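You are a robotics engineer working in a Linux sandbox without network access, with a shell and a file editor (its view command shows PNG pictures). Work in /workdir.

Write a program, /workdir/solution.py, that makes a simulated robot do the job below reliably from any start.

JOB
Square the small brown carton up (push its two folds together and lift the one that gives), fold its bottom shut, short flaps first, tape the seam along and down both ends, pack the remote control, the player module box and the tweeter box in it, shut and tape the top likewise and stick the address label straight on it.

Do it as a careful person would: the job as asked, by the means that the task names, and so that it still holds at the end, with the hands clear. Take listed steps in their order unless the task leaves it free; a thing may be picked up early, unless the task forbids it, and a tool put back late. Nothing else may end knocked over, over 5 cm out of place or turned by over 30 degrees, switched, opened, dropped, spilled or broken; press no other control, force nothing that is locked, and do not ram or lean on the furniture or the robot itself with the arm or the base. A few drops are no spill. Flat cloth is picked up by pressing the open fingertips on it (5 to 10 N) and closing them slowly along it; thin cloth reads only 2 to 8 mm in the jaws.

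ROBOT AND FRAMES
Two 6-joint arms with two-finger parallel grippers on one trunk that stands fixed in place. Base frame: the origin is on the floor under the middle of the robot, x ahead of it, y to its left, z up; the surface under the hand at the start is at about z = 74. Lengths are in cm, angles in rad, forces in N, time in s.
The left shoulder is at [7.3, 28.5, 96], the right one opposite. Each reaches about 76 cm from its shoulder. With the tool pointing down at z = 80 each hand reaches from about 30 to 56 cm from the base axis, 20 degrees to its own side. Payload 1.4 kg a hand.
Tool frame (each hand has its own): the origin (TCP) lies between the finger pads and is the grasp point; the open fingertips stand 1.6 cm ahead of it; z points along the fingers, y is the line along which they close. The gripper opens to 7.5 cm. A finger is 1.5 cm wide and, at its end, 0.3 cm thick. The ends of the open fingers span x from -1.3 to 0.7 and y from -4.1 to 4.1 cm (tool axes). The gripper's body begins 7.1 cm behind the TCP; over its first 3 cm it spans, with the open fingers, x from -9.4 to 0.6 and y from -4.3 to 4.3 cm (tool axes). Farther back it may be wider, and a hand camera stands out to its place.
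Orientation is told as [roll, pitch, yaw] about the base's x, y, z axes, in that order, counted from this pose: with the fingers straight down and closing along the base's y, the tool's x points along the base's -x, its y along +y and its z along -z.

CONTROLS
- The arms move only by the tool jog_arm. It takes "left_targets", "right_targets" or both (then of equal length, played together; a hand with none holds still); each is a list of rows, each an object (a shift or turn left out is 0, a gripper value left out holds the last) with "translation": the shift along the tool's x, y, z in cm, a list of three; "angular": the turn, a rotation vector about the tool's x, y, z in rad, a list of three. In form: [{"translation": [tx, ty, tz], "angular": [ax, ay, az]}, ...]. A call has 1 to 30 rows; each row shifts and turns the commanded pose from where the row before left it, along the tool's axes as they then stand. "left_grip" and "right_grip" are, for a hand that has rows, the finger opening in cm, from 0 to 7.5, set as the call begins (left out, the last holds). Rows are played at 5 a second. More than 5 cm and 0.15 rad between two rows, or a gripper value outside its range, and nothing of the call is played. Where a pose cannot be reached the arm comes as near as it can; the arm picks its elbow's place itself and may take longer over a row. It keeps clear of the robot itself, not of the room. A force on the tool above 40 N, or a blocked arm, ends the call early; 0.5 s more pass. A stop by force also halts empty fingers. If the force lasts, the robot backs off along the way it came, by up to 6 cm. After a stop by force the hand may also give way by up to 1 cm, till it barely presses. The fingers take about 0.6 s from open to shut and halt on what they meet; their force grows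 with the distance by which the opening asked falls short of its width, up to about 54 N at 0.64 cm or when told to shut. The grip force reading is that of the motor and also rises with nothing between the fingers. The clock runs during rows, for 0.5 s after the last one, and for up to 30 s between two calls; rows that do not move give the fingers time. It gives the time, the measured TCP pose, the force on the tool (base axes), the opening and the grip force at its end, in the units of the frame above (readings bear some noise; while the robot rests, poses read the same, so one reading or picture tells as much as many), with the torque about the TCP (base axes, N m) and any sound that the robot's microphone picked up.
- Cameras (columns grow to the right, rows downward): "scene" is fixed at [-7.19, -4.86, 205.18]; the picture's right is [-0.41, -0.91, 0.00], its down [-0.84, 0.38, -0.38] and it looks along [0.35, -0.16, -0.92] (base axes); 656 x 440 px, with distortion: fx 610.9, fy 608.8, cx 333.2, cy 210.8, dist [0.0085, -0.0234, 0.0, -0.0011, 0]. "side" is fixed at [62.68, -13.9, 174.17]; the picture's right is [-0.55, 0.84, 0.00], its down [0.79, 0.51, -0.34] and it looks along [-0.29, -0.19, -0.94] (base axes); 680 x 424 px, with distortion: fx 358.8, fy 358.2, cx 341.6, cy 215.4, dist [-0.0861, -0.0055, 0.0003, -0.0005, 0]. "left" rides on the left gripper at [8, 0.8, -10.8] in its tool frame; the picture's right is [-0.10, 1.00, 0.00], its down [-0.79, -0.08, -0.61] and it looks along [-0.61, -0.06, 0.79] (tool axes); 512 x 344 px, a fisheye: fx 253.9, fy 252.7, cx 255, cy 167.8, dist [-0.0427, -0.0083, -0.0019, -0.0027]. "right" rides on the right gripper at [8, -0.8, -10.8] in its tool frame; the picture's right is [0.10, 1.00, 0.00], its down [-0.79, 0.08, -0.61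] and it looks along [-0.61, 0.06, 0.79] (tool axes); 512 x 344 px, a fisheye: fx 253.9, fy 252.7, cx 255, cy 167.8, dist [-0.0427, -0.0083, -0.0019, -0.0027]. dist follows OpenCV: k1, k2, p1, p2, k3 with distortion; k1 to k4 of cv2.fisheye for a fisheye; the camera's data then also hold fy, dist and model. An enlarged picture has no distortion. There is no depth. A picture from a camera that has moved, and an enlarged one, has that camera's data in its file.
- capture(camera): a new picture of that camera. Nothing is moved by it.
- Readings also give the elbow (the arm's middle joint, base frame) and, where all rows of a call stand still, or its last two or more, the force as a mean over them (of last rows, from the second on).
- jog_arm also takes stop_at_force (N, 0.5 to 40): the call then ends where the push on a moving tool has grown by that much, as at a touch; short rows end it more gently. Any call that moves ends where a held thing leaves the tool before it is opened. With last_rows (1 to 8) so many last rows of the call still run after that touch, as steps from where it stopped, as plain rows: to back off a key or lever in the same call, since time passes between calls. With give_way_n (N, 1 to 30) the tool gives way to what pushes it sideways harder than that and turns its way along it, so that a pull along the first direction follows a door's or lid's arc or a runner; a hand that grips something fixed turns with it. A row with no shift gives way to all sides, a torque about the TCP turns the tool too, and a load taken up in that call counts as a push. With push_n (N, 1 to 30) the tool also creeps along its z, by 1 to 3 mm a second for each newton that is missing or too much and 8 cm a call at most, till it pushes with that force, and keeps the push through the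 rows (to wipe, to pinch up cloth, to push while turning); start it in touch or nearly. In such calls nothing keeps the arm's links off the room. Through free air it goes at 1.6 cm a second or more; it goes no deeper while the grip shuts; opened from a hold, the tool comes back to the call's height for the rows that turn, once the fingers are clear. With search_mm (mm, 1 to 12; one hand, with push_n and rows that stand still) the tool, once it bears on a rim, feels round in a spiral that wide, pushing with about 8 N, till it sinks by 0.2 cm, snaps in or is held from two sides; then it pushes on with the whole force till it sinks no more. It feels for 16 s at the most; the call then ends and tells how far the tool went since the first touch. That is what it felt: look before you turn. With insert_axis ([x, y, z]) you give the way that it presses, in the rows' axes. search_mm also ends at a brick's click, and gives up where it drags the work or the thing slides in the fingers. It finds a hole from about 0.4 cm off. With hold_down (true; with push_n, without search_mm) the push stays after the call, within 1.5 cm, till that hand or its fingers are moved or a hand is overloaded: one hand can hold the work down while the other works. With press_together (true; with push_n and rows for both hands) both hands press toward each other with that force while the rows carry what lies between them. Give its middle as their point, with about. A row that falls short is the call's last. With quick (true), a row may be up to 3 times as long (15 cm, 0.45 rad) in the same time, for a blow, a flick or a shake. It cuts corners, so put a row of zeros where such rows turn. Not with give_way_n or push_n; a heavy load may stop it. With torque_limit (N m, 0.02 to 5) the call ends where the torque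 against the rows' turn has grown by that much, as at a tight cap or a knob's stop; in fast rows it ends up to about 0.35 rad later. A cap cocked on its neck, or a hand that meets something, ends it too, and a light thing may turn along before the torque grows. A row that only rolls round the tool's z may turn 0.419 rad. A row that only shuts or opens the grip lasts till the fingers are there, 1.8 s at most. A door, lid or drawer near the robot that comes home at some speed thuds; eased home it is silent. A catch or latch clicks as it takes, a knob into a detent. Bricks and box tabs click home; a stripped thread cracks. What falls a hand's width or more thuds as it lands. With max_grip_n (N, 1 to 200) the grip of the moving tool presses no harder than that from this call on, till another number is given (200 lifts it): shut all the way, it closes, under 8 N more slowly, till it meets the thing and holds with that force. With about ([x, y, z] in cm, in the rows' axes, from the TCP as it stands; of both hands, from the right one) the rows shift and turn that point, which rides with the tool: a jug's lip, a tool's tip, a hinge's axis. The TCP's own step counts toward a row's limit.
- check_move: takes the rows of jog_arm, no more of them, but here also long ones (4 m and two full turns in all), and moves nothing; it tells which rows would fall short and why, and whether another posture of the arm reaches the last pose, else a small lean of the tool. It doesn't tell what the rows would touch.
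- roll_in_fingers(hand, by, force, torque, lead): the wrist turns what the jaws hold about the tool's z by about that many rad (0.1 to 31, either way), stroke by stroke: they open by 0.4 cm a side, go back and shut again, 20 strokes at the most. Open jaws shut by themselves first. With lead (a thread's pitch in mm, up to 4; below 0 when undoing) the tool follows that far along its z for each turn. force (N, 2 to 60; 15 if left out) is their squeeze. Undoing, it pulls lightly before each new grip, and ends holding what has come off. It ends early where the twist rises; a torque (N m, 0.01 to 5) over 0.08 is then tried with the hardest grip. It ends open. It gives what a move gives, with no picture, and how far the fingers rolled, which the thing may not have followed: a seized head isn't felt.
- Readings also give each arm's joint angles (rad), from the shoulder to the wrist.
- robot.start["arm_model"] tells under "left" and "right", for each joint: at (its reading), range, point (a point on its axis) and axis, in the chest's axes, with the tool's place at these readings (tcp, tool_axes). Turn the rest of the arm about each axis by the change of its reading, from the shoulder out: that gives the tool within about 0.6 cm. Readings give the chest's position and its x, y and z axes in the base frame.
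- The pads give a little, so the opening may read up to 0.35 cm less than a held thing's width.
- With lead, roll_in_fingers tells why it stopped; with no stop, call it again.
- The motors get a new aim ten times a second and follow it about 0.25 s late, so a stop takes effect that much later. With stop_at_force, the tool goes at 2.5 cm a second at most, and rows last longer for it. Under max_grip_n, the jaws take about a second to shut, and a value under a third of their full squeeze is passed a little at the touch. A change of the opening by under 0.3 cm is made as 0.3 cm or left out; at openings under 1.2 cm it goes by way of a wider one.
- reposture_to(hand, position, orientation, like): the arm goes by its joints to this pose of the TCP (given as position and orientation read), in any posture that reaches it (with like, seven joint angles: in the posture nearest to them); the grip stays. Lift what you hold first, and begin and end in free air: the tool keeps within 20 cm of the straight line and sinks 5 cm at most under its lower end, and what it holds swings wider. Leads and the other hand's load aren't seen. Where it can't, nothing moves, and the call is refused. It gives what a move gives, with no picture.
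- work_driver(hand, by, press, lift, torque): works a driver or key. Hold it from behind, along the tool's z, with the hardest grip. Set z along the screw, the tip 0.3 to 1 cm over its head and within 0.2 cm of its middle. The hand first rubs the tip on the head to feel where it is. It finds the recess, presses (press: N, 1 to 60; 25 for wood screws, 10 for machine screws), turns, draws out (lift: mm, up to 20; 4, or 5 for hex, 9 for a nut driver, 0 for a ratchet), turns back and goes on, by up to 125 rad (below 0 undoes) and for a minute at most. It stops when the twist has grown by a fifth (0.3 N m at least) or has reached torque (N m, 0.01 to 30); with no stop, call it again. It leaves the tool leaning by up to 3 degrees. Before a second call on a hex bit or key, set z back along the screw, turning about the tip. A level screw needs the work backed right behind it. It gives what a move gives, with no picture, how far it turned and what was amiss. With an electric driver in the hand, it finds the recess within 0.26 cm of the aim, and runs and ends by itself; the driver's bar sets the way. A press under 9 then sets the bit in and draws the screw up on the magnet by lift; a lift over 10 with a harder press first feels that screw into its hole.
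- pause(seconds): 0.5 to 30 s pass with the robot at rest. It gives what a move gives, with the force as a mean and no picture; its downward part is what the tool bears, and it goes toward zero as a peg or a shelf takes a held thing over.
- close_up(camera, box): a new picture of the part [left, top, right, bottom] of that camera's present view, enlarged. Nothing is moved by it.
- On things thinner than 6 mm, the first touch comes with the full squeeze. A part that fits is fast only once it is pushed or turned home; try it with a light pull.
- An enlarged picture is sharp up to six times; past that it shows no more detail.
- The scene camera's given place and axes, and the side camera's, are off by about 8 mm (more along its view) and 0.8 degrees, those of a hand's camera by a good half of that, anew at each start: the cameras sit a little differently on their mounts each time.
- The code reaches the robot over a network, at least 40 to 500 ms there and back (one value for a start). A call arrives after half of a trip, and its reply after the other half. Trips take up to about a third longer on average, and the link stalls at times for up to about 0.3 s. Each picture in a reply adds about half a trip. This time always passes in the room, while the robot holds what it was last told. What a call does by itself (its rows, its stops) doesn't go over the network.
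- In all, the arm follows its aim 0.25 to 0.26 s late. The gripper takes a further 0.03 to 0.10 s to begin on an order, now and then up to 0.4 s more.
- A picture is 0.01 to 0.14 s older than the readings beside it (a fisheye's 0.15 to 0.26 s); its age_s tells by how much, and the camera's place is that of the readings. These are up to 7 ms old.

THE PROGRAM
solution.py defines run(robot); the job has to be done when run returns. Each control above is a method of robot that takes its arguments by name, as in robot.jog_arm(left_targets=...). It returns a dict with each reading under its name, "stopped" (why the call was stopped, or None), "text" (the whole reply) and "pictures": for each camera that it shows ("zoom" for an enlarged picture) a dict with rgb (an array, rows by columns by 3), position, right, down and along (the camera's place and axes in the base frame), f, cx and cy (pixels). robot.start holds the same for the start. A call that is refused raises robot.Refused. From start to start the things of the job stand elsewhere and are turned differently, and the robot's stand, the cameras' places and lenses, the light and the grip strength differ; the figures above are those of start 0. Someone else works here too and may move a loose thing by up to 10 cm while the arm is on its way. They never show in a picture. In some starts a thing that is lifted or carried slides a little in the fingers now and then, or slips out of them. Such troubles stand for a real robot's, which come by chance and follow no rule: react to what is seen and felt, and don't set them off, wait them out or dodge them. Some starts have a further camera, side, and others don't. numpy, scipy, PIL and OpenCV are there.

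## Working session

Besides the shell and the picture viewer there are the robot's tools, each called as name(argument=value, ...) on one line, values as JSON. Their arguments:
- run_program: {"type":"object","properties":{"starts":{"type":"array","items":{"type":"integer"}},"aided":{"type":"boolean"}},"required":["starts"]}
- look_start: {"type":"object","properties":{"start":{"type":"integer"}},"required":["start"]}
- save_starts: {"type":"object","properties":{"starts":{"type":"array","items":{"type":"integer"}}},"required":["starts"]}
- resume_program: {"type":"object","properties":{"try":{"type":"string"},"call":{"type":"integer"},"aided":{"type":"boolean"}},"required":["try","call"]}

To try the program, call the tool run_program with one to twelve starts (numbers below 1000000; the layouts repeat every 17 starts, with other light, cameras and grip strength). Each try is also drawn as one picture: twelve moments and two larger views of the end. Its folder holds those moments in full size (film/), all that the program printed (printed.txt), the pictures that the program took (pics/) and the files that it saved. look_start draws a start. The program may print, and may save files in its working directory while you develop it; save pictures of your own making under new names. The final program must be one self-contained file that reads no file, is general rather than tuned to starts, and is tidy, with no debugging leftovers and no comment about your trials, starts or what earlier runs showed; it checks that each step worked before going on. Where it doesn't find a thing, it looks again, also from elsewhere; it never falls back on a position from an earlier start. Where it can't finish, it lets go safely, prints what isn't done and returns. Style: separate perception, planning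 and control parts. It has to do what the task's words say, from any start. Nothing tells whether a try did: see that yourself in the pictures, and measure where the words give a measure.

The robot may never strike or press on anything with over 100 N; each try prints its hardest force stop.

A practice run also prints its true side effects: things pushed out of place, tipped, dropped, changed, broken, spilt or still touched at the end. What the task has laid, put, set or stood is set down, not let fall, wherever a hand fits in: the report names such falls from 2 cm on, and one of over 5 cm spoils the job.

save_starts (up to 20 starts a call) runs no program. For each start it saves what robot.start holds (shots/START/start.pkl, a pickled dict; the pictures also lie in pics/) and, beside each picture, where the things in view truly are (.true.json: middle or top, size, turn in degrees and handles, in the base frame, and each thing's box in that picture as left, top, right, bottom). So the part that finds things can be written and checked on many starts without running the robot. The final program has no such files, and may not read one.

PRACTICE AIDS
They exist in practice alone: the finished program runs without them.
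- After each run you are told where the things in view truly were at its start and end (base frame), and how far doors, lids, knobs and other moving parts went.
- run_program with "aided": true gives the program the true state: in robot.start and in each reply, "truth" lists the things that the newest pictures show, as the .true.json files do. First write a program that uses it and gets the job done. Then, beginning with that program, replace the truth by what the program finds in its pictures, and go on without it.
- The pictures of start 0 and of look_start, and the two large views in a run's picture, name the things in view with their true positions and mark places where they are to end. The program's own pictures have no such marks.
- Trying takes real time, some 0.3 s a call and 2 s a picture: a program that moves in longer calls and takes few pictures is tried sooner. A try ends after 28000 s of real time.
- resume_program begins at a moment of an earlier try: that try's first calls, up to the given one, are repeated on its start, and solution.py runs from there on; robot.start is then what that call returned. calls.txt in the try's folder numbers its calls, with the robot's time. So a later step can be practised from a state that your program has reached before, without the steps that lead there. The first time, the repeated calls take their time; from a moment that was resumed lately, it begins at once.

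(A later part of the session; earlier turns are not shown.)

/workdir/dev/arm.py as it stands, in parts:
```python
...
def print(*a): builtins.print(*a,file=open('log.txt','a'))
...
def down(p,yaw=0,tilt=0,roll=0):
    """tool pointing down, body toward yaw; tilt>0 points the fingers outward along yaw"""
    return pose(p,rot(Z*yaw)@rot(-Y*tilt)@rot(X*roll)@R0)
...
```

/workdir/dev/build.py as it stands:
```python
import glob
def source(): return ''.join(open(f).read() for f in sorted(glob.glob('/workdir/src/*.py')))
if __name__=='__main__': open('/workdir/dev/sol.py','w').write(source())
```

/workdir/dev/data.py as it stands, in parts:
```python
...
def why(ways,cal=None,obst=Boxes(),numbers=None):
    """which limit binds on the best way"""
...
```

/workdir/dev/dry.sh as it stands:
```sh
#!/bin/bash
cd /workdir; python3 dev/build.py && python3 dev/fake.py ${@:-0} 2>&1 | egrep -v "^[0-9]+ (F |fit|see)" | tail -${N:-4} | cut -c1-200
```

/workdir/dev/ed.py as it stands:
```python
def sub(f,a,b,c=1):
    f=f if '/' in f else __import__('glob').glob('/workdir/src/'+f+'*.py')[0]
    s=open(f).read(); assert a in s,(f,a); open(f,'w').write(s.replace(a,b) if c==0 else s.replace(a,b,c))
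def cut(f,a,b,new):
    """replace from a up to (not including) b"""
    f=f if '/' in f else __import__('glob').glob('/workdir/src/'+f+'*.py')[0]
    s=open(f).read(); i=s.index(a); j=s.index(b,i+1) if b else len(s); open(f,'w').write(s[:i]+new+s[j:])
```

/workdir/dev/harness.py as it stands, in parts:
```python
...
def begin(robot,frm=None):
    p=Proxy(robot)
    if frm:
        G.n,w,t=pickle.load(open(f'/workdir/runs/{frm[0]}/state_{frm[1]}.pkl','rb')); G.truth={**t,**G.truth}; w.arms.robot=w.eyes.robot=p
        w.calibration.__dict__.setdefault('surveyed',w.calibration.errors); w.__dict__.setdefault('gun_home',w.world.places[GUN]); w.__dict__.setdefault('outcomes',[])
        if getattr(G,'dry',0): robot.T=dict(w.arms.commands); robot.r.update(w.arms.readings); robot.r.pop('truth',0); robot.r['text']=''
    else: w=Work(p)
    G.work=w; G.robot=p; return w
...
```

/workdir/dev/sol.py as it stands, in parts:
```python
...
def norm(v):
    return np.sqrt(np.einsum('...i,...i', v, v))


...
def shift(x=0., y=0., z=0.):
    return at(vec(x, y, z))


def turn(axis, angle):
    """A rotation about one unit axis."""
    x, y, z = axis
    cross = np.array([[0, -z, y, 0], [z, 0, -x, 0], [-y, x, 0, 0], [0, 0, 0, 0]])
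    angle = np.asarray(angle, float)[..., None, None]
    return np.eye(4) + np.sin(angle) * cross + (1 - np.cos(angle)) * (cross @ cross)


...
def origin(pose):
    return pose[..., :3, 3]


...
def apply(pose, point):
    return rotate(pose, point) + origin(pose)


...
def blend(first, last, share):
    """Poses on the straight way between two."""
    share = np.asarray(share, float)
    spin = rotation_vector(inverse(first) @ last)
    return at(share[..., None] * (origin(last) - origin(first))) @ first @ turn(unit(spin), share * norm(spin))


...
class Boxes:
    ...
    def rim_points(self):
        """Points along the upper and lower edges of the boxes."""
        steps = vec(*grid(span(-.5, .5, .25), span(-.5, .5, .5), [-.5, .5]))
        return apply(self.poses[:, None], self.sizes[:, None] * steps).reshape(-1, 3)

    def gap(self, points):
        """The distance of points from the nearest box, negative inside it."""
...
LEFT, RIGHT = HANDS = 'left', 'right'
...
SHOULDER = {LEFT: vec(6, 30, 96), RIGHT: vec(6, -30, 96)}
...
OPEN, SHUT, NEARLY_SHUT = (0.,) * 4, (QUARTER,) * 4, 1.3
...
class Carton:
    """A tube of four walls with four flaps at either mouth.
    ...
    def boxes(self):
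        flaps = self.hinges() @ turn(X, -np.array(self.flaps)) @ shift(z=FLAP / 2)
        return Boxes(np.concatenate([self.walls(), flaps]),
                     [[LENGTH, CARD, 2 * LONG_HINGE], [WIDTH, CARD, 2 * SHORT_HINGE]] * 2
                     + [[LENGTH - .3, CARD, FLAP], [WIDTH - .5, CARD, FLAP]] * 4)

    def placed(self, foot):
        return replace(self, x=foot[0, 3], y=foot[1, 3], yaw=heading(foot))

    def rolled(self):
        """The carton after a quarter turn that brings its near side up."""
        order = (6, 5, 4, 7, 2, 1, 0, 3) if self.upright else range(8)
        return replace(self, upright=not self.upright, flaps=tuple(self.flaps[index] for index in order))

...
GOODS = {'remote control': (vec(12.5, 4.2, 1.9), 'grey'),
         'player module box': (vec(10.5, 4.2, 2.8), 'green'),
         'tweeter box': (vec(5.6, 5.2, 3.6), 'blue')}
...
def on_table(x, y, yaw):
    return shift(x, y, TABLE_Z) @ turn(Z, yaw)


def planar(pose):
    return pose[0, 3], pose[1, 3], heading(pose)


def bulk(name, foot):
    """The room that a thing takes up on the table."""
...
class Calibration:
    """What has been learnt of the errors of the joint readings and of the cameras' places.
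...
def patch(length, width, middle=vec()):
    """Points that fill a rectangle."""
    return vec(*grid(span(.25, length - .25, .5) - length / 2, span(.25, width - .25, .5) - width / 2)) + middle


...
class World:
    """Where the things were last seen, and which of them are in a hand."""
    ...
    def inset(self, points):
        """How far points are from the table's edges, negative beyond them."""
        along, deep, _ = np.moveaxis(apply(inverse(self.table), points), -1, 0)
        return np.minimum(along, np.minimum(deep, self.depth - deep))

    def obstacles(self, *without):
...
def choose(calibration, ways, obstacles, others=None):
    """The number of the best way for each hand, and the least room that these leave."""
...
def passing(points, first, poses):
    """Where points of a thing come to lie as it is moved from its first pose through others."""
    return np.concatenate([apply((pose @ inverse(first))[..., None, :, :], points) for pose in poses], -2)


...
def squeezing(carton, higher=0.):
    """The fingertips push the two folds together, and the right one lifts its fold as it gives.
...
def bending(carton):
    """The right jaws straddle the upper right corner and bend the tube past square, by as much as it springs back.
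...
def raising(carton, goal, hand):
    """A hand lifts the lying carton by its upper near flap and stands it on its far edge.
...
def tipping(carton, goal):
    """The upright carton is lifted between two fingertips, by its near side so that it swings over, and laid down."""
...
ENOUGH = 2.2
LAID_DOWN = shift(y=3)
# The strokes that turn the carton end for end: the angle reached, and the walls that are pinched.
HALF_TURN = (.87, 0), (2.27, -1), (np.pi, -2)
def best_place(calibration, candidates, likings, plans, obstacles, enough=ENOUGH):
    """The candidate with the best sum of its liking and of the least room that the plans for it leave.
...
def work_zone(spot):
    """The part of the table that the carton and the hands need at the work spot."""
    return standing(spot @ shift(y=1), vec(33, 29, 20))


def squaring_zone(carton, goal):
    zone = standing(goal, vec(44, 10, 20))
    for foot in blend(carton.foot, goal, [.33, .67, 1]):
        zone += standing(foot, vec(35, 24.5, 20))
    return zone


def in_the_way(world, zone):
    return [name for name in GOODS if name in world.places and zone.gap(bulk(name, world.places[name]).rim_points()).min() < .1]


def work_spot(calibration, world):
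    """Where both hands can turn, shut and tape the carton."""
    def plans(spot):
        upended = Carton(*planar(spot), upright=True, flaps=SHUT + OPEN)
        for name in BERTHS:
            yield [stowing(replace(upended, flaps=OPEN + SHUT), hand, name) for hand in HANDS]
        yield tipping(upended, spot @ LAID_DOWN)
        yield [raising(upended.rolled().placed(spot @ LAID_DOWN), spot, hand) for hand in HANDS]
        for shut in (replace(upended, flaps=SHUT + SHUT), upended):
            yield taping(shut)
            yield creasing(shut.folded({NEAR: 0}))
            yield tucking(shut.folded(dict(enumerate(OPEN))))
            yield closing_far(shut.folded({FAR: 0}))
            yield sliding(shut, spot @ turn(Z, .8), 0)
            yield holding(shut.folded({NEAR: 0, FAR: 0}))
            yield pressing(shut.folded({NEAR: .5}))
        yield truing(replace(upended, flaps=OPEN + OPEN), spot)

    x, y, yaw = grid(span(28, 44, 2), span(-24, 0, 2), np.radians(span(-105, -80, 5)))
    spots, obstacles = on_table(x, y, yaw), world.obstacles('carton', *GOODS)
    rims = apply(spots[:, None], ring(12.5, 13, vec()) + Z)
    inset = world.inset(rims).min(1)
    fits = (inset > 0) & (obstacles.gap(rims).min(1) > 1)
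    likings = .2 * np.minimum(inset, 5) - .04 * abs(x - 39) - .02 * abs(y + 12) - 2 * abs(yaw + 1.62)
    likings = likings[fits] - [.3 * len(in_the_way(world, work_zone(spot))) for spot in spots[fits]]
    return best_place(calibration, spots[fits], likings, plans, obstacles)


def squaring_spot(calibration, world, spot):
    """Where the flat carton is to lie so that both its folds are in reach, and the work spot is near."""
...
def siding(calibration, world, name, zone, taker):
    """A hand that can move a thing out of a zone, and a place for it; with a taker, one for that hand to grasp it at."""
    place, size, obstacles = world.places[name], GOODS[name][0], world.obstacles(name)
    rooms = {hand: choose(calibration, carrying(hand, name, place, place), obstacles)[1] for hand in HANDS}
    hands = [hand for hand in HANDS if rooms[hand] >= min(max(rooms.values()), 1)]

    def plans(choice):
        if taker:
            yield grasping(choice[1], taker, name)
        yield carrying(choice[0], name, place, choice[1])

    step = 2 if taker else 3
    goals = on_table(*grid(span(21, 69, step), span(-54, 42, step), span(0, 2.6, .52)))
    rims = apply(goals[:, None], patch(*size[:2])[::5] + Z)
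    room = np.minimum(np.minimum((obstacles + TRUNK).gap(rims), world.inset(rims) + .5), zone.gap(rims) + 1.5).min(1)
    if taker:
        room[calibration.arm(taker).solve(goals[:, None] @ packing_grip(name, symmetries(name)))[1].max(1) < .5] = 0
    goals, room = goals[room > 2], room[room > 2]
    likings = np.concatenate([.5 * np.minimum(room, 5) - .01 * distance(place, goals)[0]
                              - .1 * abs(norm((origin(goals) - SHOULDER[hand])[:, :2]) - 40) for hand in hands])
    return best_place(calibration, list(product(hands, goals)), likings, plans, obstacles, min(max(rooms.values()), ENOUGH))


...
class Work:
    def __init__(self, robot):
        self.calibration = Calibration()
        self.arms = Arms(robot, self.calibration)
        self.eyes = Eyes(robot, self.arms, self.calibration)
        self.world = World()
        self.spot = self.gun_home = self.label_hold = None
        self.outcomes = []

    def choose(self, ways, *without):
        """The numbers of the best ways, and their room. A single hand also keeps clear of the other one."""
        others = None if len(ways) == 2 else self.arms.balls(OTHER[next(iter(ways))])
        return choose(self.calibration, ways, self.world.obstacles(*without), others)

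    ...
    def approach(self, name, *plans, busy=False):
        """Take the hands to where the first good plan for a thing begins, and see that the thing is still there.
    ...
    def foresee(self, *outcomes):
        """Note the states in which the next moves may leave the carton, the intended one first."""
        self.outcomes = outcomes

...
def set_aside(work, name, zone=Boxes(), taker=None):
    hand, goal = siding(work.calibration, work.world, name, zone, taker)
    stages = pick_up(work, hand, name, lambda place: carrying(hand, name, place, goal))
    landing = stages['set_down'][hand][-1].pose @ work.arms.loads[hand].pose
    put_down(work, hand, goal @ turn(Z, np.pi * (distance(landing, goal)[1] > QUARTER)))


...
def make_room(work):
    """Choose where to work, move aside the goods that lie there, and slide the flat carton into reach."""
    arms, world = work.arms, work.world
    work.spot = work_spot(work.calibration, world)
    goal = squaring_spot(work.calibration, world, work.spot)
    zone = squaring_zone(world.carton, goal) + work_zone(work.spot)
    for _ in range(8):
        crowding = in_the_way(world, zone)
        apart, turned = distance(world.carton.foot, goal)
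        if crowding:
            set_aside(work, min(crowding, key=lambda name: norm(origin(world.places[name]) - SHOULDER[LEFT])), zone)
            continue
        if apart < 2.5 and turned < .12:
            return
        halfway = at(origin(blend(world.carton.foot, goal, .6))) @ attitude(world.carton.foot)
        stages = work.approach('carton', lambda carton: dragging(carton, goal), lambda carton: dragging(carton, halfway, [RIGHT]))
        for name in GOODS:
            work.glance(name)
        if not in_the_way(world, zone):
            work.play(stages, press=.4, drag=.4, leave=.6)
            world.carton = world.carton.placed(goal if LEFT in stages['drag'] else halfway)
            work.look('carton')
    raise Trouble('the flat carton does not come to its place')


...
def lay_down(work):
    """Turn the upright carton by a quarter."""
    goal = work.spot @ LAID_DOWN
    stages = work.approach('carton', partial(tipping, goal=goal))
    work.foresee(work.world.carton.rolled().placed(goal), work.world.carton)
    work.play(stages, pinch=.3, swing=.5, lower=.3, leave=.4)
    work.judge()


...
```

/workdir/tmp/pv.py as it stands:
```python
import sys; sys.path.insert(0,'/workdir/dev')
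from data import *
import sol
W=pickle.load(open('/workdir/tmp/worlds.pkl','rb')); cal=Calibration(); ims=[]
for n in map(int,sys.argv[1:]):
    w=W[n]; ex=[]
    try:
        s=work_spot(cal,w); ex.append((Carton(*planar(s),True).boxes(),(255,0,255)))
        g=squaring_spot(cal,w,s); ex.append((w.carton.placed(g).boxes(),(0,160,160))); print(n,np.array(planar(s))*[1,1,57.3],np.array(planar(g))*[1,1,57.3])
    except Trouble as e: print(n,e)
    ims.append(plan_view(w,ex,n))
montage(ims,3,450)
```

View /workdir/shots/15/pics/000_side.png

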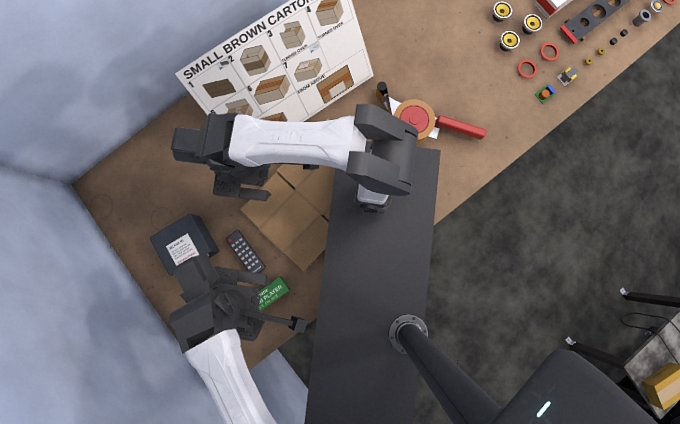

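```bash
cd /workdir && grep -n "class World" -A58 src/*.py | cut -d- -f3- | cut -c1-170; cat > tmp/w2.py <<'EOF'
import sys,pickle; sys.path.insert(0,'/workdir/dev')
from data import *
W=pickle.load(open('/workdir/tmp/worlds.pkl','rb'))
w=World(); w.__dict__.update(W[15].__dict__); cal=Calibration()
print({k:np.round(np.array(planar(v))*[1,1,57.3]) for k,v in w.places.items()}, planar(w.table))
spot=on_table(34,-24,np.radians(-85)); ob=w.obstacles('carton',*GOODS)
up=Carton(*planar(spot),upright=True,flaps=SHUT+OPEN)
why(tipping(up,spot@LAID_DOWN),cal,ob)
why(raising(up.rolled().placed(spot@LAID_DOWN),spot,RIGHT),cal,ob)
why(raising(up.rolled().placed(spot@LAID_DOWN),spot,LEFT),cal,ob)
EOF
python3 tmp/w2.py
```

```text
src/c4_eyes.py:40:class World:
    """Where the things were last seen, and which of them are in a hand."""

    def __init__(self):
        self.table = self.depth = self.carton = None
        self.places, self.held, self.clutter = {}, set(), Boxes()

    def place(self, name):
        return self.carton.foot if name == 'carton' else self.places[name]

    def walls(self):
        return Boxes(self.table @ at([[-10, 0, 50], [0, self.depth + 10, 50]]), [[20, 400, 200], [400, 20, 200]])

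    def inset(self, points):
        """How far points are from the table's edges, negative beyond them."""
        along, deep, _ = np.moveaxis(apply(inverse(self.table), points), -1, 0)
        return np.minimum(along, np.minimum(deep, self.depth - deep))

    def obstacles(self, *without):
        boxes = self.walls() + self.clutter
        if self.carton and 'carton' not in without:
            boxes += self.carton.boxes()
        for name, place in self.places.items():
            if name not in without and name not in self.held:
                boxes += bulk(name, place)
        return boxes
{'leaflet': array([  25.,  -51., -139.]), 'tape gun': array([ -6., -53., -11.]), 'label': array([ 50., -11., -52.]), 'remote control': array([ 37., -14., -46.]), 'player module box': array([  30.,   -4., -137.]), 'tweeter box': array([  42.,   -5., -125.])} (np.float64(38.890872965260115), np.float64(24.041630560342618), np.float64(-2.356194490192345))
room -1.5 {'left': np.int64(72), 'right': np.int64(135)}
l ready  [ 28. -10.  86.] z [ 0.6 -0.5 -0.6] q [-1.1  0.3  2.3 -0.3 -0.4 -1.2] reach 9.6 gap 1.3@30
l pinch  [ 28. -13.  86.] z [ 0.6 -0.5 -0.6] q [-1.2  0.4  2.1 -0.3 -0.4 -1.2] reach 9.7 gap 1.3@30
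l pinch  [ 28. -13.  86.] z [ 0.6 -0.5 -0.6] q [-1.2  0.4  2.1 -0.3 -0.4 -1.2] reach 9.7 gap 1.3@30
l swing  [ 30. -13.  91.] z [ 0.1 -0.5 -0.8] q [-0.9  0.5  1.7  0.5  0.2 -1.4] reach 7.7 gap 6.3@39
l swing  [ 33. -12.  92.] z [-0.2 -0.5 -0.8] q [-0.7  0.8  1.3  0.9  0.6 -1.4] reach 6.7 gap 4.9@39
l swing  [ 36. -12.  92.] z [-0.5 -0.6 -0.7] q [-0.7  1.2  0.6  1.4  0.9 -1.3] reach 1.1 gap 5.1@39
l lower  [ 36. -12.  89.] z [-0.5 -0.6 -0.7] q [-0.7  1.2  0.7  1.3  0.9 -1.3] reach 1.6 gap 4.7@15
l lower  [ 36. -12.  87.] z [-0.5 -0.6 -0.7] q [-0.7  1.2  0.8  1.2  0.9 -1.3] reach 1.9 gap 2.9@15
l leave  [ 36. -12.  87.] z [-0.5 -0.6 -0.7] q [-0.7  1.2  0.8  1.2  0.9 -1.3] reach 1.9 gap 2.9@15
l leave  [ 35. -10.  87.] z [-0.5 -0.6 -0.7] q [-0.6  1.1  0.9  1.2  0.9 -1.3] reach 3.2 gap 3.9@16
swept 1.2 liking 2.3
r ready  [ 30. -39.  85.] z [ 0.7  0.6 -0.3] q [-1.   0.2  2.6  0.6 -1.3 -2. ] reach 1.3 gap 4.5@24
r pinch  [ 30. -36.  85.] z [ 0.7  0.6 -0.3] q [-0.9  0.1  2.7  0.3 -1.3 -1.7] reach 3.3 gap 2.6@30
r pinch  [ 30. -36.  85.] z [ 0.7  0.6 -0.3] q [-0.9  0.1  2.7  0.3 -1.3 -1.7] reach 3.3 gap 2.6@30
r swing  [ 32. -36.  91.] z [ 0.5  0.6 -0.6] q [-0.6 -0.1  2.3  0.8 -0.9 -1.3] reach 7.9 gap 6.3@30
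r swing  [ 34. -36.  91.] z [ 0.3  0.6 -0.8] q [-0.5  0.1  2.   1.  -0.7 -1.1] reach 6.7 gap 5.1@31
r swing  [ 37. -36.  92.] z [ 0.1  0.5 -0.8] q [-0.4  0.4  1.7  1.2 -0.6 -0.9] reach 3.8 gap 2.0@31
r lower  [ 37. -36.  89.] z [ 0.1  0.5 -0.8] q [-0.4  0.4  1.8  1.1 -0.6 -0.9] reach 5.1 gap 0.5@31
r lower  [ 37. -36.  87.] z [ 0.1  0.5 -0.8] q [-0.4  0.4  1.8  1.  -0.6 -0.9] reach 6.0 gap 0.5@31
r leave  [ 37. -36.  87.] z [ 0.1  0.5 -0.8] q [-0.4  0.4  1.8  1.  -0.6 -0.9] reach 6.0 gap 0.5@31
r leave  [ 37. -38.  87.] z [ 0.1  0.5 -0.8] q [-0.4  0.5  1.7  1.1 -0.5 -1. ] reach 5.2 gap -1.5@31
swept 1.2 liking 1.6
room -20.6 {'right': np.int64(50)}
r ready  [ 22. -28.  89.] z [ 0.7  0.6 -0.2] q [-1.3  0.1  3.   1.  -1.1  2.2] reach -1.8 gap -14.4@26
r reach  [ 27. -28.  89.] z [ 0.7  0.6 -0.2] q [-0.7 -0.8  3.3  0.  -1.3 -2.3] reach -3.2 gap -20.6@32
r swing  [ 27. -28.  95.] z [ 0.8  0.6 -0.1] q [-0.7 -1.4  3.2  0.4 -1.3 -2.1] reach -1.2 gap -12.6@32
r swing  [ 29. -27.  99.] z [ 0.7  0.6 -0.4] q [-0.4 -0.9  2.7  0.7 -1.  -2. ] reach 0.2 gap 3.0@39
r swing  [ 32. -27.  99.] z [ 0.5  0.6 -0.6] q [-0.2 -0.6  2.4  0.8 -0.8 -1.9] reach 1.5 gap 5.5@39
r swing  [ 36. -27.  95.] z [ 0.2  0.6 -0.8] q [-0.1 -0.1  2.1  1.  -0.7 -1.8] reach 3.0 gap 7.6@39
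r swing  [ 36. -27.  93.] z [ 0.2  0.6 -0.8] q [-0.1 -0.1  2.1  0.9 -0.7 -1.8] reach 3.0 gap 7.7@39
r settle [ 39. -27.  91.] z [ 0.2  0.6 -0.8] q [-0.1  0.1  2.1  0.8 -0.6 -1.8] reach 3.2 gap 5.7@30
r settle [ 41. -26.  89.] z [ 0.2  0.6 -0.8] q [-0.1  0.2  2.   0.7 -0.6 -1.8] reach 3.4 gap 3.6@30
r leave  [ 41. -28.  97.] z [ 0.2  0.6 -0.8] q [-0.1  0.1  1.8  1.1 -0.7 -1.8] reach 2.6 gap 5.4@30
swept 3.4 liking -2.4
room -1.6 {'left': np.int64(89)}
l ready  [ 22. -20.  89.] z [ 0.5 -0.8 -0.1] q [-1.5  0.7  2.1 -1.1 -0.5  1.2] reach 4.7 gap -1.6@9
l reach  [ 26. -20.  89.] z [ 0.5 -0.8 -0.1] q [-1.4  0.7  2.1 -1.2 -0.4  1.2] reach 4.3 gap 0.3@13
l swing  [ 27. -20.  95.] z [ 0.6 -0.8 -0.1] q [-1.4  0.6  2.1 -1.1 -0.4  1.4] reach 5.2 gap 5.6@15
l swing  [ 29. -19.  99.] z [ 0.5 -0.8 -0.3] q [-1.3  0.4  2.  -0.6 -0.2  1. ] reach 11.7 gap 6.8@39
l swing  [ 31. -19.  99.] z [ 0.4 -0.8 -0.4] q [-1.2  0.3  1.9 -0.3 -0.   0.8] reach 14.1 gap 6.9@39
l swing  [ 36. -19.  95.] z [ 0.2 -0.9 -0.5] q [-1.   0.5  1.7 -0.1  0.3  0.5] reach 12.8 gap 6.2@39
l swing  [ 36. -19.  93.] z [ 0.2 -0.9 -0.5] q [-1.   0.5  1.7 -0.2  0.3  0.5] reach 13.6 gap 6.0@39
l settle [ 38. -19.  91.] z [ 0.2 -0.9 -0.5] q [-0.9  0.6  1.7 -0.2  0.3  0.5] reach 12.7 gap 5.6@39
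l settle [ 41. -18.  89.] z [ 0.2 -0.9 -0.5] q [-0.9  0.7  1.6 -0.2  0.4  0.6] reach 11.8 gap 5.2@39
l leave  [ 40. -16.  96.] z [ 0.2 -0.9 -0.5] q [-0.9  0.5  1.6 -0.   0.4  0.6] reach 12.1 gap 6.1@39
swept 3.4 liking -3.0
```

```bash
cd /workdir && cat > tmp/w2.py <<'EOF'
import sys,pickle; sys.path.insert(0,'/workdir/dev')
from data import *
W=pickle.load(open('/workdir/tmp/worlds.pkl','rb'))
w=World(); w.__dict__.update(W[15].__dict__); cal=Calibration()
ob=w.obstacles('carton',*GOODS)
for sp in [(32,-22,-90),(30,-18,-90),(33,-23,-88)]:
    spot=on_table(sp[0],sp[1],np.radians(sp[2])); up=Carton(*planar(spot),upright=True,flaps=SHUT+OPEN); R=[]
    for al,ac,yaw in product([-8,-4,0,4],[0,3,6],[-30,-15,0,15,30]):
        bed=spot@turn(Z,np.radians(yaw))@shift(al,ac)
        t=choose(cal,tipping(up,bed),ob)[1]; r=[choose(cal,raising(up.rolled().placed(bed),spot,h),ob)[1] for h in HANDS]
        R.append((min(t,max(r)),al,ac,yaw,t,*r,ob.gap(up.rolled().placed(bed).boxes().rim_points()).min()))
    print(sp)
    for k in (0,4): print(np.round(sorted(R,key=lambda r:-r[k])[:4],1))
    print(np.round(sorted(R,key=lambda r:-min(max(r[5:7]),r[7]))[:3],1))
EOF
python3 tmp/w2.py
```

```text
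(32, -22, -90)
[[  0.2  -4.    0.  -30.    0.2   0.5  -2.9   0.2]
 [ -0.3  -8.    3.  -15.   -0.3   0.5  -3.1   1. ]
 [ -1.4  -4.    3.  -15.   -1.4   0.1 -13.5   1.5]
 [ -1.4   0.    3.  -30.   -1.4   1.3  -5.6   2.5]]
[[ -1.8  -8.    0.  -15.    0.7  -1.8  -3.    3.7]
 [ -3.7   0.    0.  -30.    0.5  -3.7  -9.4   3.6]
 [  0.2  -4.    0.  -30.    0.2   0.5  -2.9   0.2]
 [ -0.3  -8.    3.  -15.   -0.3   0.5  -3.1   1. ]]
[[ -2.3   0.    6.  -30.   -2.3   1.6 -10.7   1.3]
 [ -1.4   0.    3.  -30.   -1.4   1.3  -5.6   2.5]
 [ -3.5   4.    6.  -30.   -3.5   1.  -15.6   1.4]]
(30, -18, -90)
[[ -1.3  -4.    3.  -30.   -1.3   0.5  -2.9   0.8]
 [ -1.3  -4.    6.  -15.   -1.3   0.5  -3.6   0.6]
 [ -1.3   0.    3.  -30.   -1.3  -0.4  -4.6   1.8]
 [ -1.3   0.    6.  -30.   -1.3   1.3  -2.9   0.5]]
[[ -2.8  -8.    0.  -15.   -0.9  -2.8  -5.4   6.4]
 [ -5.3  -8.    0.    0.   -0.9  -5.3  -5.8   8.8]
 [ -3.7  -8.    3.    0.   -0.9  -3.7  -7.3   5.9]
 [ -5.6  -4.    0.  -15.   -0.9  -5.6  -7.    6.6]]
[[ -4.   -8.    3.  -30.   -4.    1.3   0.1   0.9]
 [ -3.   -8.    6.  -15.   -3.    0.5  -1.2   0.6]
 [ -1.3  -4.    6.  -15.   -1.3   0.5  -3.6   0.6]]
(33, -23, -88)
[[  0.3   0.    0.  -30.    0.3   0.4  -7.8   3.4]
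 [ -0.1  -4.    0.  -30.   -0.1   0.6  -2.9  -0.1]
 [ -0.8  -8.    3.  -15.   -0.8   0.7  -8.4   0.1]
 [ -1.2  -8.    0.  -30.   -1.2   1.   -0.3   0. ]]
[[ -1.6  -8.    0.  -15.    1.2  -1.6  -6.6   2.8]
 [  0.3   0.    0.  -30.    0.3   0.4  -7.8   3.4]
 [ -3.5  -8.    0.    0.    0.3  -3.5 -21.    6.2]
 [ -0.1  -4.    0.  -30.   -0.1   0.6  -2.9  -0.1]]
[[ -1.6   0.    3.  -30.   -1.6   1.3 -11.9   2.2]
 [ -3.    0.    6.  -30.   -3.    2.1 -15.6   1. ]
 [ -2.4   4.    3.  -30.   -2.4   0.9 -17.2   2.4]]
```

```bash
cd /workdir && grep -n "LAID_DOWN" -r src dev tmp/pv.py --include=*.py | grep -v sol.py; python3 - <<'EOF'
import sys; sys.path.insert(0,'/workdir/dev')
from ed import *
sub('d3',"LAID_DOWN = shift(y=3)\n","# Where the carton is laid down when it is turned over, from the work spot: as a rule, and where room is scarce.\nBEDS = shift(y=3), turn(Z, -.5), turn(Z, -.5) @ shift(-4)\n")
sub('d3','''    """Where both hands can turn, shut and tape the carton."""
    def plans(spot):
''','''    """Where both hands can turn, shut and tape the carton, and where they can lay it down."""
    def plans(choice):
        spot, bed = choice
''')
sub('d3',"yield tipping(upended, spot @ LAID_DOWN)","yield tipping(upended, bed)")
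sub('d3',"placed(spot @ LAID_DOWN), spot, hand)","placed(bed), spot, hand)")
sub('d3',"    return best_place(calibration, spots[fits], likings, plans, obstacles)\n\n\ndef squaring_spot","""    return best_place(calibration, [(spot, spot @ bed) for bed in BEDS for spot in spots[fits]],
                      np.concatenate([likings - 2.5 * (bed is not BEDS[0]) for bed in BEDS]), plans, obstacles)


def squaring_spot""")
sub('d3',"[:400]","[:500]")
sub('g3',"work.spot = work_spot(","work.spot, work.bed = work_spot(")
sub('g3',"""    goal = work.spot @ LAID_DOWN
    stages = work.approach('carton', partial(tipping, goal=goal))
    work.foresee(work.world.carton.rolled().placed(goal), work.world.carton)""","""    stages = work.approach('carton', partial(tipping, goal=work.bed))
    work.foresee(work.world.carton.rolled().placed(work.bed), work.world.carton)""")
sub('f_',"self.spot = self.gun_home","self.spot = self.bed = self.gun_home")
EOF
sed -i "s/w.__dict__.setdefault('outcomes',\[\])/w.__dict__.setdefault('outcomes',[]); w.__dict__.setdefault('bed',None if w.spot is None else w.spot@shift(y=3))/" dev/harness.py
(N=30 dev/dry.sh 15 | egrep "FAIL|TROUB|tight|end|siding" | uniq) ; python3 dev/fake.py 14 | egrep "FAIL|TROUB|tight|end|siding" | cut -c1-150
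```

```text
src/d3_places.py:8:LAID_DOWN = shift(y=3)
src/d3_places.py:52:        yield tipping(upended, spot @ LAID_DOWN)
src/d3_places.py:53:        yield [raising(upended.rolled().placed(spot @ LAID_DOWN), spot, hand) for hand in HANDS]
src/g3_carton.py:84:    goal = work.spot @ LAID_DOWN
0 TROUBLE there is no place with enough room make_room:2517 squaring_spot:1909 best_place:1844
4 TROUBLE there is no place with enough room make_room:2517 squaring_spot:1909 best_place:1844
8 TROUBLE there is no place with enough room make_room:2517 squaring_spot:1909 best_place:1844
12 TROUBLE there is no place with enough room make_room:2517 squaring_spot:1909 best_place:1844
16 TROUBLE there is no place with enough room make_room:2517 squaring_spot:1909 best_place:1844
20 TROUBLE there is no place with enough room make_room:2517 squaring_spot:1909 best_place:1844
20 FAIL RuntimeError dev patience persist:2933
0 siding remo r [45 -6] [30 -51] 0s
8 siding twee r [56 -20] [42 -42] 0s
16 siding twee r [42 -42] [42 -42] 0s
24 siding twee r [42 -42] [42 -42] 0s
32 siding twee r [42 -42] [42 -42] 0s
40 siding twee r [42 -42] [42 -42] 0s
48 siding twee r [42 -42] [42 -42] 0s
56 siding twee r [42 -42] [42 -42] 0s
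64 TROUBLE the flat carton does not come to its place make_room:2535
68 siding twee r [42 -42] [42 -42] 0s
76 siding twee r [42 -42] [42 -42] 0s
84 siding twee r [42 -42] [42 -42] 0s
92 siding twee r [42 -42] [42 -42] 0s
100 siding twee r [42 -42] [42 -42] 0s
108 siding twee r [42 -42] [42 -42] 0s
116 siding twee r [42 -42] [42 -42] 0s
124 siding twee r [42 -42] [42 -42] 0s
132 TROUBLE the flat carton does not come to its place make_room:2535
136 siding twee r [42 -42] [42 -42] 0s
144 siding twee r [42 -42] [42 -42] 0s
152 siding twee r [42 -42] [42 -42] 0s
160 siding twee r [42 -42] [42 -42] 0s
168 siding twee r [42 -42] [42 -42] 0s
176 siding twee r [42 -42] [42 -42] 0s
184 siding twee r [42 -42] [42 -42] 0s
192 siding twee r [42 -42] [42 -42] 0s
200 TROUBLE the flat carton does not come to its place make_room:2535
204 siding twee r [42 -42] [42 -42] 0s
212 siding twee r [42 -42] [42 -42] 0s
220 siding twee r [42 -42] [42 -42] 0s
228 siding twee r [42 -42] [42 -42] 0s
236 siding twee r [42 -42] [42 -42] 0s
244 siding twee r [42 -42] [42 -42] 0s
252 siding twee r [42 -42] [42 -42] 0s
260 siding twee r [42 -42] [42 -42] 0s
268 TROUBLE the flat carton does not come to its place make_room:2535
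272 siding twee r [42 -42] [42 -42] 0s
280 siding twee r [42 -42] [42 -42] 0s
288 siding twee r [42 -42] [42 -42] 0s
296 siding twee r [42 -42] [42 -42] 0s
304 siding twee r [42 -42] [42 -42] 0s
312 siding twee r [42 -42] [42 -42] 0s
320 siding twee r [42 -42] [42 -42] 0s
328 siding twee r [42 -42] [42 -42] 0s
336 TROUBLE the flat carton does not come to its place make_room:2535
340 siding twee r [42 -42] [42 -42] 0s
348 siding twee r [42 -42] [42 -42] 0s
356 siding twee r [42 -42] [42 -42] 0s
364 siding twee r [42 -42] [42 -42] 0s
372 siding twee r [42 -42] [42 -42] 0s
380 siding twee r [42 -42] [42 -42] 0s
388 siding twee r [42 -42] [42 -42] 0s
396 siding twee r [42 -42] [42 -42] 0s
404 TROUBLE the flat carton does not come to its place make_room:2535
404 FAIL RuntimeError dev patience persist:2933
```

```bash
cd /workdir && grep -n "class Boxes" -A52 src/a_geometry.py | cut -d- -f2- ; grep -n "^def patch" -A8 src/*.py | cut -d- -f3-; grep -n "^def bulk" -A16 src/*.py | cut -d- -f3-; grep -n "^GOODS" -A5 src/*.py | cut -d- -f3-;  grep -n "^class Carton" -A75 src/b_models.py | cut -d- -f2-
```

```text
128:class Boxes:
    """A set of cuboids, given by the poses of their middles and their sizes."""

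    def __init__(self, poses=(), sizes=()):
        self.poses = np.reshape(poses, (-1, 4, 4))
        self.sizes = np.reshape(sizes, (-1, 3)).astype(float)

    def __add__(self, other):
        return Boxes(np.concatenate([self.poses, other.poses]), np.concatenate([self.sizes, other.sizes]))

    def without(self, *numbers):
        return Boxes(np.delete(self.poses, numbers, 0), np.delete(self.sizes, numbers, 0))

    def rim_points(self):
        """Points along the upper and lower edges of the boxes."""
        steps = vec(*grid(span(-.5, .5, .25), span(-.5, .5, .5), [-.5, .5]))
        return apply(self.poses[:, None], self.sizes[:, None] * steps).reshape(-1, 3)

    def gap(self, points):
        """The distance of points from the nearest box, negative inside it."""
        flat = np.ascontiguousarray(np.reshape(points, (-1, 3)).T, np.float32)
        nearest = np.full(flat.shape[1], 99, np.float32)
        for back, size in zip(np.float32(inverse(self.poses)), np.float32(self.sizes)):
            beyond = np.abs(back[:3, :3] @ flat + back[:3, 3:]) - size[:, None] / 2
            gap = np.sqrt((np.maximum(beyond, 0) ** 2).sum(0)) + np.minimum(beyond.max(0), 0)
            nearest = np.minimum(nearest, gap)
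        return nearest.reshape(np.shape(points)[:-1])

    def hide(self, eye, points):
        """Which points lie behind a box, seen from the eye."""
        hidden = np.zeros(len(points), bool)
        for back, size in zip(inverse(self.poses), self.sizes):
            start = apply(back, eye)
            way = back[:3, :3] @ (points - eye).T + 1e-9
            near, far = (-size / 2 - start)[:, None] / way, (size / 2 - start)[:, None] / way
            enter, leave = np.minimum(near, far).max(0), np.maximum(near, far).min(0)
            hidden |= (enter < leave) & (enter < 1) & (leave > 0)
        return hidden
src/c2_search.py:67:def patch(length, width, middle=vec()):
    """Points that fill a rectangle."""
    return vec(*grid(span(.25, length - .25, .5) - length / 2, span(.25, width - .25, .5) - width / 2)) + middle


def rim(length, width, middle=vec(), breadth=2.):
    """Points that surround a rectangle."""
    points = patch(length + 2 * breadth, width + 2 * breadth)
    return points[np.any(np.abs(points[:, :2]) > [length / 2 + .3, width / 2 + .3], 1)] + middle
src/b_models.py:287:def bulk(name, foot):
    """The room that a thing takes up on the table."""
    if name == 'leaflet':
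        sides = foot @ shift(y=[0, 19.3]) @ turn(X, [-LEAFLET_LEAN, .27])
        return Boxes(sides @ shift(z=LEAFLET[2] / 2), [LEAFLET + 2] * 2)
    if name == 'label':
        return standing(foot @ shift(FEEDER_AHEAD), FEEDER) + standing(foot @ shift(z=LABEL_Z), LABEL)
    if name == GUN:
        return standing(foot @ shift(6.6), vec(17.5, 12.5, 5.8)) + standing(foot @ shift(-8, HANDLE_Y), vec(15, 2.4, 4.5))
    return standing(foot, GOODS[name][0])
src/b_models.py:255:GOODS = {'remote control': (vec(12.5, 4.2, 1.9), 'grey'),
         'player module box': (vec(10.5, 4.2, 2.8), 'green'),
         'tweeter box': (vec(5.6, 5.2, 3.6), 'blue')}


def symmetries(name):

src/g2_things.py:7:GOODS_GRIP, GUN_GRIP, LABEL_GRIP = 12, 200, 15


def load_of(name, foot, opening):
    """A thing as a load in jaws so far open. A box that has tumbled may be held by other faces than usual."""
    if name == GUN:
176:class Carton:
    """A tube of four walls with four flaps at either mouth.

    Its x runs to the right end wall. Upright, its first four flaps are the upper
    ones; lying, they are the near ones. A flap's angle is 0 in line with its wall.
    """
    x: float
    y: float
    yaw: float
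    upright: bool = False
    shear: float = QUARTER
    flaps: tuple = (0.,) * 8

    @property
    def height(self):
        """The height of the tube's middle above the table."""
        if self.upright:
            return max(LID, LONG_HINGE + FLAP * np.cos(min(self.flaps[4::2])))
        return CARD + WIDTH / 2 * np.sin(self.shear)

    @property
    def is_shut(self):
        """Whether the long flaps at its first mouth lie flat."""
        return min(self.flaps[NEAR], self.flaps[FAR]) > NEARLY_SHUT

    @property
    def foot(self):
        return shift(self.x, self.y, TABLE_Z) @ turn(Z, self.yaw)

    @property
    def middle(self):
        return self.foot @ shift(z=self.height)

    @property
    def top(self):
        return self.middle @ shift(z=LID)

    def walls(self):
        """The middles of the walls: x along the wall, y inward, z toward the first mouth."""
        along, across = X * LENGTH / 2, rotate(turn(Z, self.shear), X * WIDTH / 2)
        tube = self.middle @ turn(X, 0 if self.upright else QUARTER)
        return (tube @ at([-across, along, across, -along]) @ turn(Z, [0, self.shear, np.pi, np.pi + self.shear])
                @ shift(y=-CARD / 2))

    def hinges(self):
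        """The middles of the eight hinges: y inward, z along the unfolded flap."""
        walls, up = self.walls(), shift(z=[LONG_HINGE, SHORT_HINGE] * 2)
        return np.concatenate([walls @ up, walls @ turn(Y, np.pi) @ up])

    def boxes(self):
        flaps = self.hinges() @ turn(X, -np.array(self.flaps)) @ shift(z=FLAP / 2)
        return Boxes(np.concatenate([self.walls(), flaps]),
                     [[LENGTH, CARD, 2 * LONG_HINGE], [WIDTH, CARD, 2 * SHORT_HINGE]] * 2
                     + [[LENGTH - .3, CARD, FLAP], [WIDTH - .5, CARD, FLAP]] * 4)

    def placed(self, foot):
        return replace(self, x=foot[0, 3], y=foot[1, 3], yaw=heading(foot))

    def rolled(self):
        """The carton after a quarter turn that brings its near side up."""
        order = (6, 5, 4, 7, 2, 1, 0, 3) if self.upright else range(8)
        return replace(self, upright=not self.upright, flaps=tuple(self.flaps[index] for index in order))

    def folded(self, angles):
        """The same carton with some flaps at other angles."""
        return replace(self, flaps=tuple(angles.get(index, angle) for index, angle in enumerate(self.flaps)))


# The tape gun's x runs from its handle to its roller, its z out of the red hub.
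GUN, GUN_LYING = 'tape gun', shift(z=2.9)
ROLLER, ROLLER_RADIUS = vec(14.15, -5.05), 1.2
HUB, HUB_RADIUS = vec(3.7, .82, 2.25), 3.55
HANDLE_Y, HANDLE_WIDTH = -1.95, 2.2
GUN_WEIGHT, GUN_BALANCE = 4.3, vec(1.5, -.3)
GUN_BALLS = np.array([[*ROLLER[:2], z, 1.3] for z in (-1.8, 0, 1.8)] + [[11, -2.8, 0, 2.]]
                     + [[HUB[0] + 2.7 * np.cos(a), HUB[1] + 2.7 * np.sin(a), 0, 3.] for a in np.arange(8) * np.pi / 4]
```

```bash
cd /workdir && python3 - <<'EOF'
import sys; sys.path.insert(0,'/workdir/dev')
from ed import *
sub('d3',"""def in_the_way(world, zone):
    return [name for name in GOODS if name in world.places and zone.gap(bulk(name, world.places[name]).rim_points()).min() < .1]
""",'''def in_the_way(world, zone, moved=()):
    """The goods that reach into a zone. Those that have been moved out of it may graze it."""
    return [name for name in GOODS if zone.gap(bulk(name, world.places[name]).rim_points()).min() < .1 - (name in moved)]
''')
sub('d3',"place, size, obstacles = world.places[name], GOODS[name][0], world.obstacles(name)","place, obstacles = world.places[name], world.obstacles(name)")
sub('d3',"rims = apply(goals[:, None], patch(*size[:2])[::5] + Z)","rims = passing(bulk(name, place).rim_points(), place, [goals])")
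sub('g3',"""    zone = squaring_zone(world.carton, goal) + work_zone(work.spot)
    for _ in range(8):
        crowding = in_the_way(world, zone)
""","""    zone, moved = squaring_zone(world.carton, goal) + work_zone(work.spot), []
    for _ in range(8):
        crowding = in_the_way(world, zone, moved)
""")
sub('g3',"""            set_aside(work, min(crowding, key=lambda name: norm(origin(world.places[name]) - SHOULDER[LEFT])), zone)
""","""            moved.append(min(crowding, key=lambda name: norm(origin(world.places[name]) - SHOULDER[LEFT])))
            set_aside(work, moved[-1], zone)
""")
sub('g3',"if not in_the_way(world, zone):","if not in_the_way(world, zone, moved):")
EOF
(N=300 dev/dry.sh 14 | egrep "FAIL|TROUB|tight|end|siding" | uniq | head -20); cat > tmp/ws2.py <<'EOF'
import sys,pickle; sys.path.insert(0,'/workdir/dev')
from data import *
import sol
W=pickle.load(open('/workdir/tmp/worlds.pkl','rb'))
L=int(sys.argv[1]); w=World(); w.__dict__.update(W[L].__dict__); cal=Calibration()
spot,bed=work_spot(cal,w); print(np.round(planar(spot)*np.array([1,1,57.3])),np.round(planar(bed)*np.array([1,1,57.3])),np.round(planar(w.carton.foot)*np.array([1,1,57.3])))
def bp(cal,cands,lik,plans,obst,enough=2.2):
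    print(len(cands)); R=[]
    for n in np.argsort(-lik):
        rs=[max(choose(cal,ways,obst)[1] for ways in (p if isinstance(p,list) else [p])) for p in plans(cands[n])]
        R.append((np.round(planar(cands[n])*np.array([1,1,57.3])),rs))
    for key in (lambda r:-min(r[1]),lambda r:-min(r[1][0],r[1][2])):
        for a,rs in sorted(R,key=key)[:4]: print(a,np.round(rs,1))
    raise SystemExit
sol.best_place=bp
sol.squaring_spot(cal,w,spot)
EOF
python3 tmp/ws2.py 15
```

```text
0 siding remo r [45 -6] [30 -51] 0s
8 siding twee r [56 -20] [63 -9] 0s
186 siding play r [53 7] [41 -38] 0s
212 siding twee r [63 -9] [43 -36] 0s
343 tight label label reach -1.34
365 == end t=961 cpu=19
[ 32. -24. -90.] [  34.  -20. -119.] [  21.  -31. -127.]
35
[  29.  -15. -100.] [-1.5 -3.9  2.5]
[  29.  -17. -100.] [-2.8 -4.9  3. ]
[  27.  -15. -100.] [-0.3 -5.1  1.6]
[ 30. -16. -90.] [-2.5 -5.1  2. ]
[  27.  -15. -100.] [-0.3 -5.1  1.6]
[  27.  -17. -100.] [-1.5 -6.5  2.6]
[  29.  -15. -100.] [-1.5 -3.9  2.5]
[ 26. -16. -90.] [-1.8 -6.8  1.7]
```

```bash
cd /workdir && cat tmp/pv.py; grep -n "def plan_view" -A22 dev/data.py | cut -c1-220; cat > tmp/w2.py <<'EOF'
import sys,pickle; sys.path.insert(0,'/workdir/dev')
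from data import *
W=pickle.load(open('/workdir/tmp/worlds.pkl','rb'))
w=World(); w.__dict__.update(W[15].__dict__); cal=Calibration()
ob=w.obstacles('carton',*GOODS); c=w.carton; R=[]
for x,y,yaw in product(range(22,40,2),range(-30,0,2),range(-140,-70,10)):
    g=on_table(x,y,np.radians(yaw)); p=c.placed(g).boxes().rim_points()
    gap=ob.gap(p).min(); ins=w.inset(p).min()
    if gap<.5 or ins<-5: continue
    sw=ob.gap(passing(c.boxes().rim_points(), c.foot, blend(c.foot, g, [1, .67, .33]))).min()
    R.append((x,y,yaw,gap,ins,sw,choose(cal,squeezing(c.placed(g)),ob)[1],choose(cal,bending(replace(c, shear=.6).placed(g @ shift(-1.2))),ob)[1]))
print(np.round(sorted(R,key=lambda r:-min(r[-2:]))[:10],1))
EOF
python3 tmp/w2.py
```

```text
import sys; sys.path.insert(0,'/workdir/dev')
from data import *
import sol
W=pickle.load(open('/workdir/tmp/worlds.pkl','rb')); cal=Calibration(); ims=[]
for n in map(int,sys.argv[1:]):
    w=W[n]; ex=[]
    try:
        s=work_spot(cal,w); ex.append((Carton(*planar(s),True).boxes(),(255,0,255)))
        g=squaring_spot(cal,w,s); ex.append((w.carton.placed(g).boxes(),(0,160,160))); print(n,np.array(planar(s))*[1,1,57.3],np.array(planar(g))*[1,1,57.3])
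    except Trouble as e: print(n,e)
    ims.append(plan_view(w,ex,n))
montage(ims,3,450)
62:def plan_view(w,extra=(),title='',k=3):
63-    im=np.full((120*k,150*k,3),255,np.uint8); px=lambda P:np.int32(np.c_[(55-P[:,1])*k,(92-P[:,0])*k])
64-    cv2.fillPoly(im,[px(apply(w.table,np.array([[0,0,0],[200,0,0],[200,w.depth,0],[0,w.depth,0]])))],(240,228,210))
65-    def box(B,col,t=-1):
66-        for P,s in zip(B.poses,B.sizes):
67-            h=cv2.convexHull(px(apply(P,np.array(list(product((-.5,.5),repeat=3)))*s))); cv2.drawContours(im,[h],-1,col,t)
68-    if w.carton: box(w.carton.boxes(),(205,170,110))
69-    for nme,p in w.places.items(): box(bulk(nme,p),{'le':(180,180,180),'ta':(220,40,40),'la':(60,60,90),'re':(0,0,0),'pl':(0,160,0),'tw':(0,0,230)}[nme[:2]])
70-    box(TRUNK,(90,90,90),1)
71-    for B,col in extra: box(B,col,1)
72-    cv2.putText(im,str(title),(5,20),0,.6,(0,0,0),2); return im
73-def true_carton(T,yaw=-QUARTER):
74-    """the Carton that the truth describes (needs both end walls)"""
75-    c=lambda k:np.array(T['C '+k]['centre']); sh=D(T['C right wall']['now'])
76-    z=unit(np.array(T['C right wall']['axis'])); d=c('right wall')-c('left wall'); d=unit(d-z*(d@z))
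77-    x=rotate(turn(z,np.arctan2(CARD*np.cos(sh),20+CARD*np.sin(sh))),d); m=(c('right wall')+c('left wall'))/2
78-    names=[f'{w} {e}' for e in('top','bottom') for w in('front','right','back','left')]
79-    up=abs(z[2])>.7; want=vec(np.cos(yaw),np.sin(yaw),0)
80-    if x@want<0: x=-x; names=[names[i] for i in(2,3,0,1,6,7,4,5)]
81-    if (z[2] if up else np.cross(z,x)[2])<0: z=-z; sh=np.pi-sh; names=[names[i] for i in(6,5,4,7,2,1,0,3)]
82-    y=np.cross(z,x); fl=[0.]*8
83-    for k,t in T.items():
84-        if k.endswith('flap'):
[[  28.   -12.  -100.     3.5   -1.6    3.2    1.7    1.4]
 [  28.   -12.   -80.     3.3   -2.8    2.1    0.9    0.9]
 [  24.   -14.   -90.     7.1   -3.9    2.9    0.8    1.9]
 [  30.   -12.   -80.     1.3   -1.4    1.3    1.8    0.7]
 [  30.   -12.  -100.     1.5   -0.1    1.5    0.7    2. ]
 [  28.   -10.  -100.     4.2   -3.     2.8    1.1    0.4]
 [  30.   -10.  -100.     2.7   -1.6    2.3    2.     0.3]
 [  28.   -14.  -100.     3.4   -0.1    2.7    0.2    1.4]
 [  26.   -12.   -90.     5.8   -3.9    3.     1.2    0. ]
 [  28.   -12.   -90.     3.9   -2.5    2.6    0.     0.7]]
```

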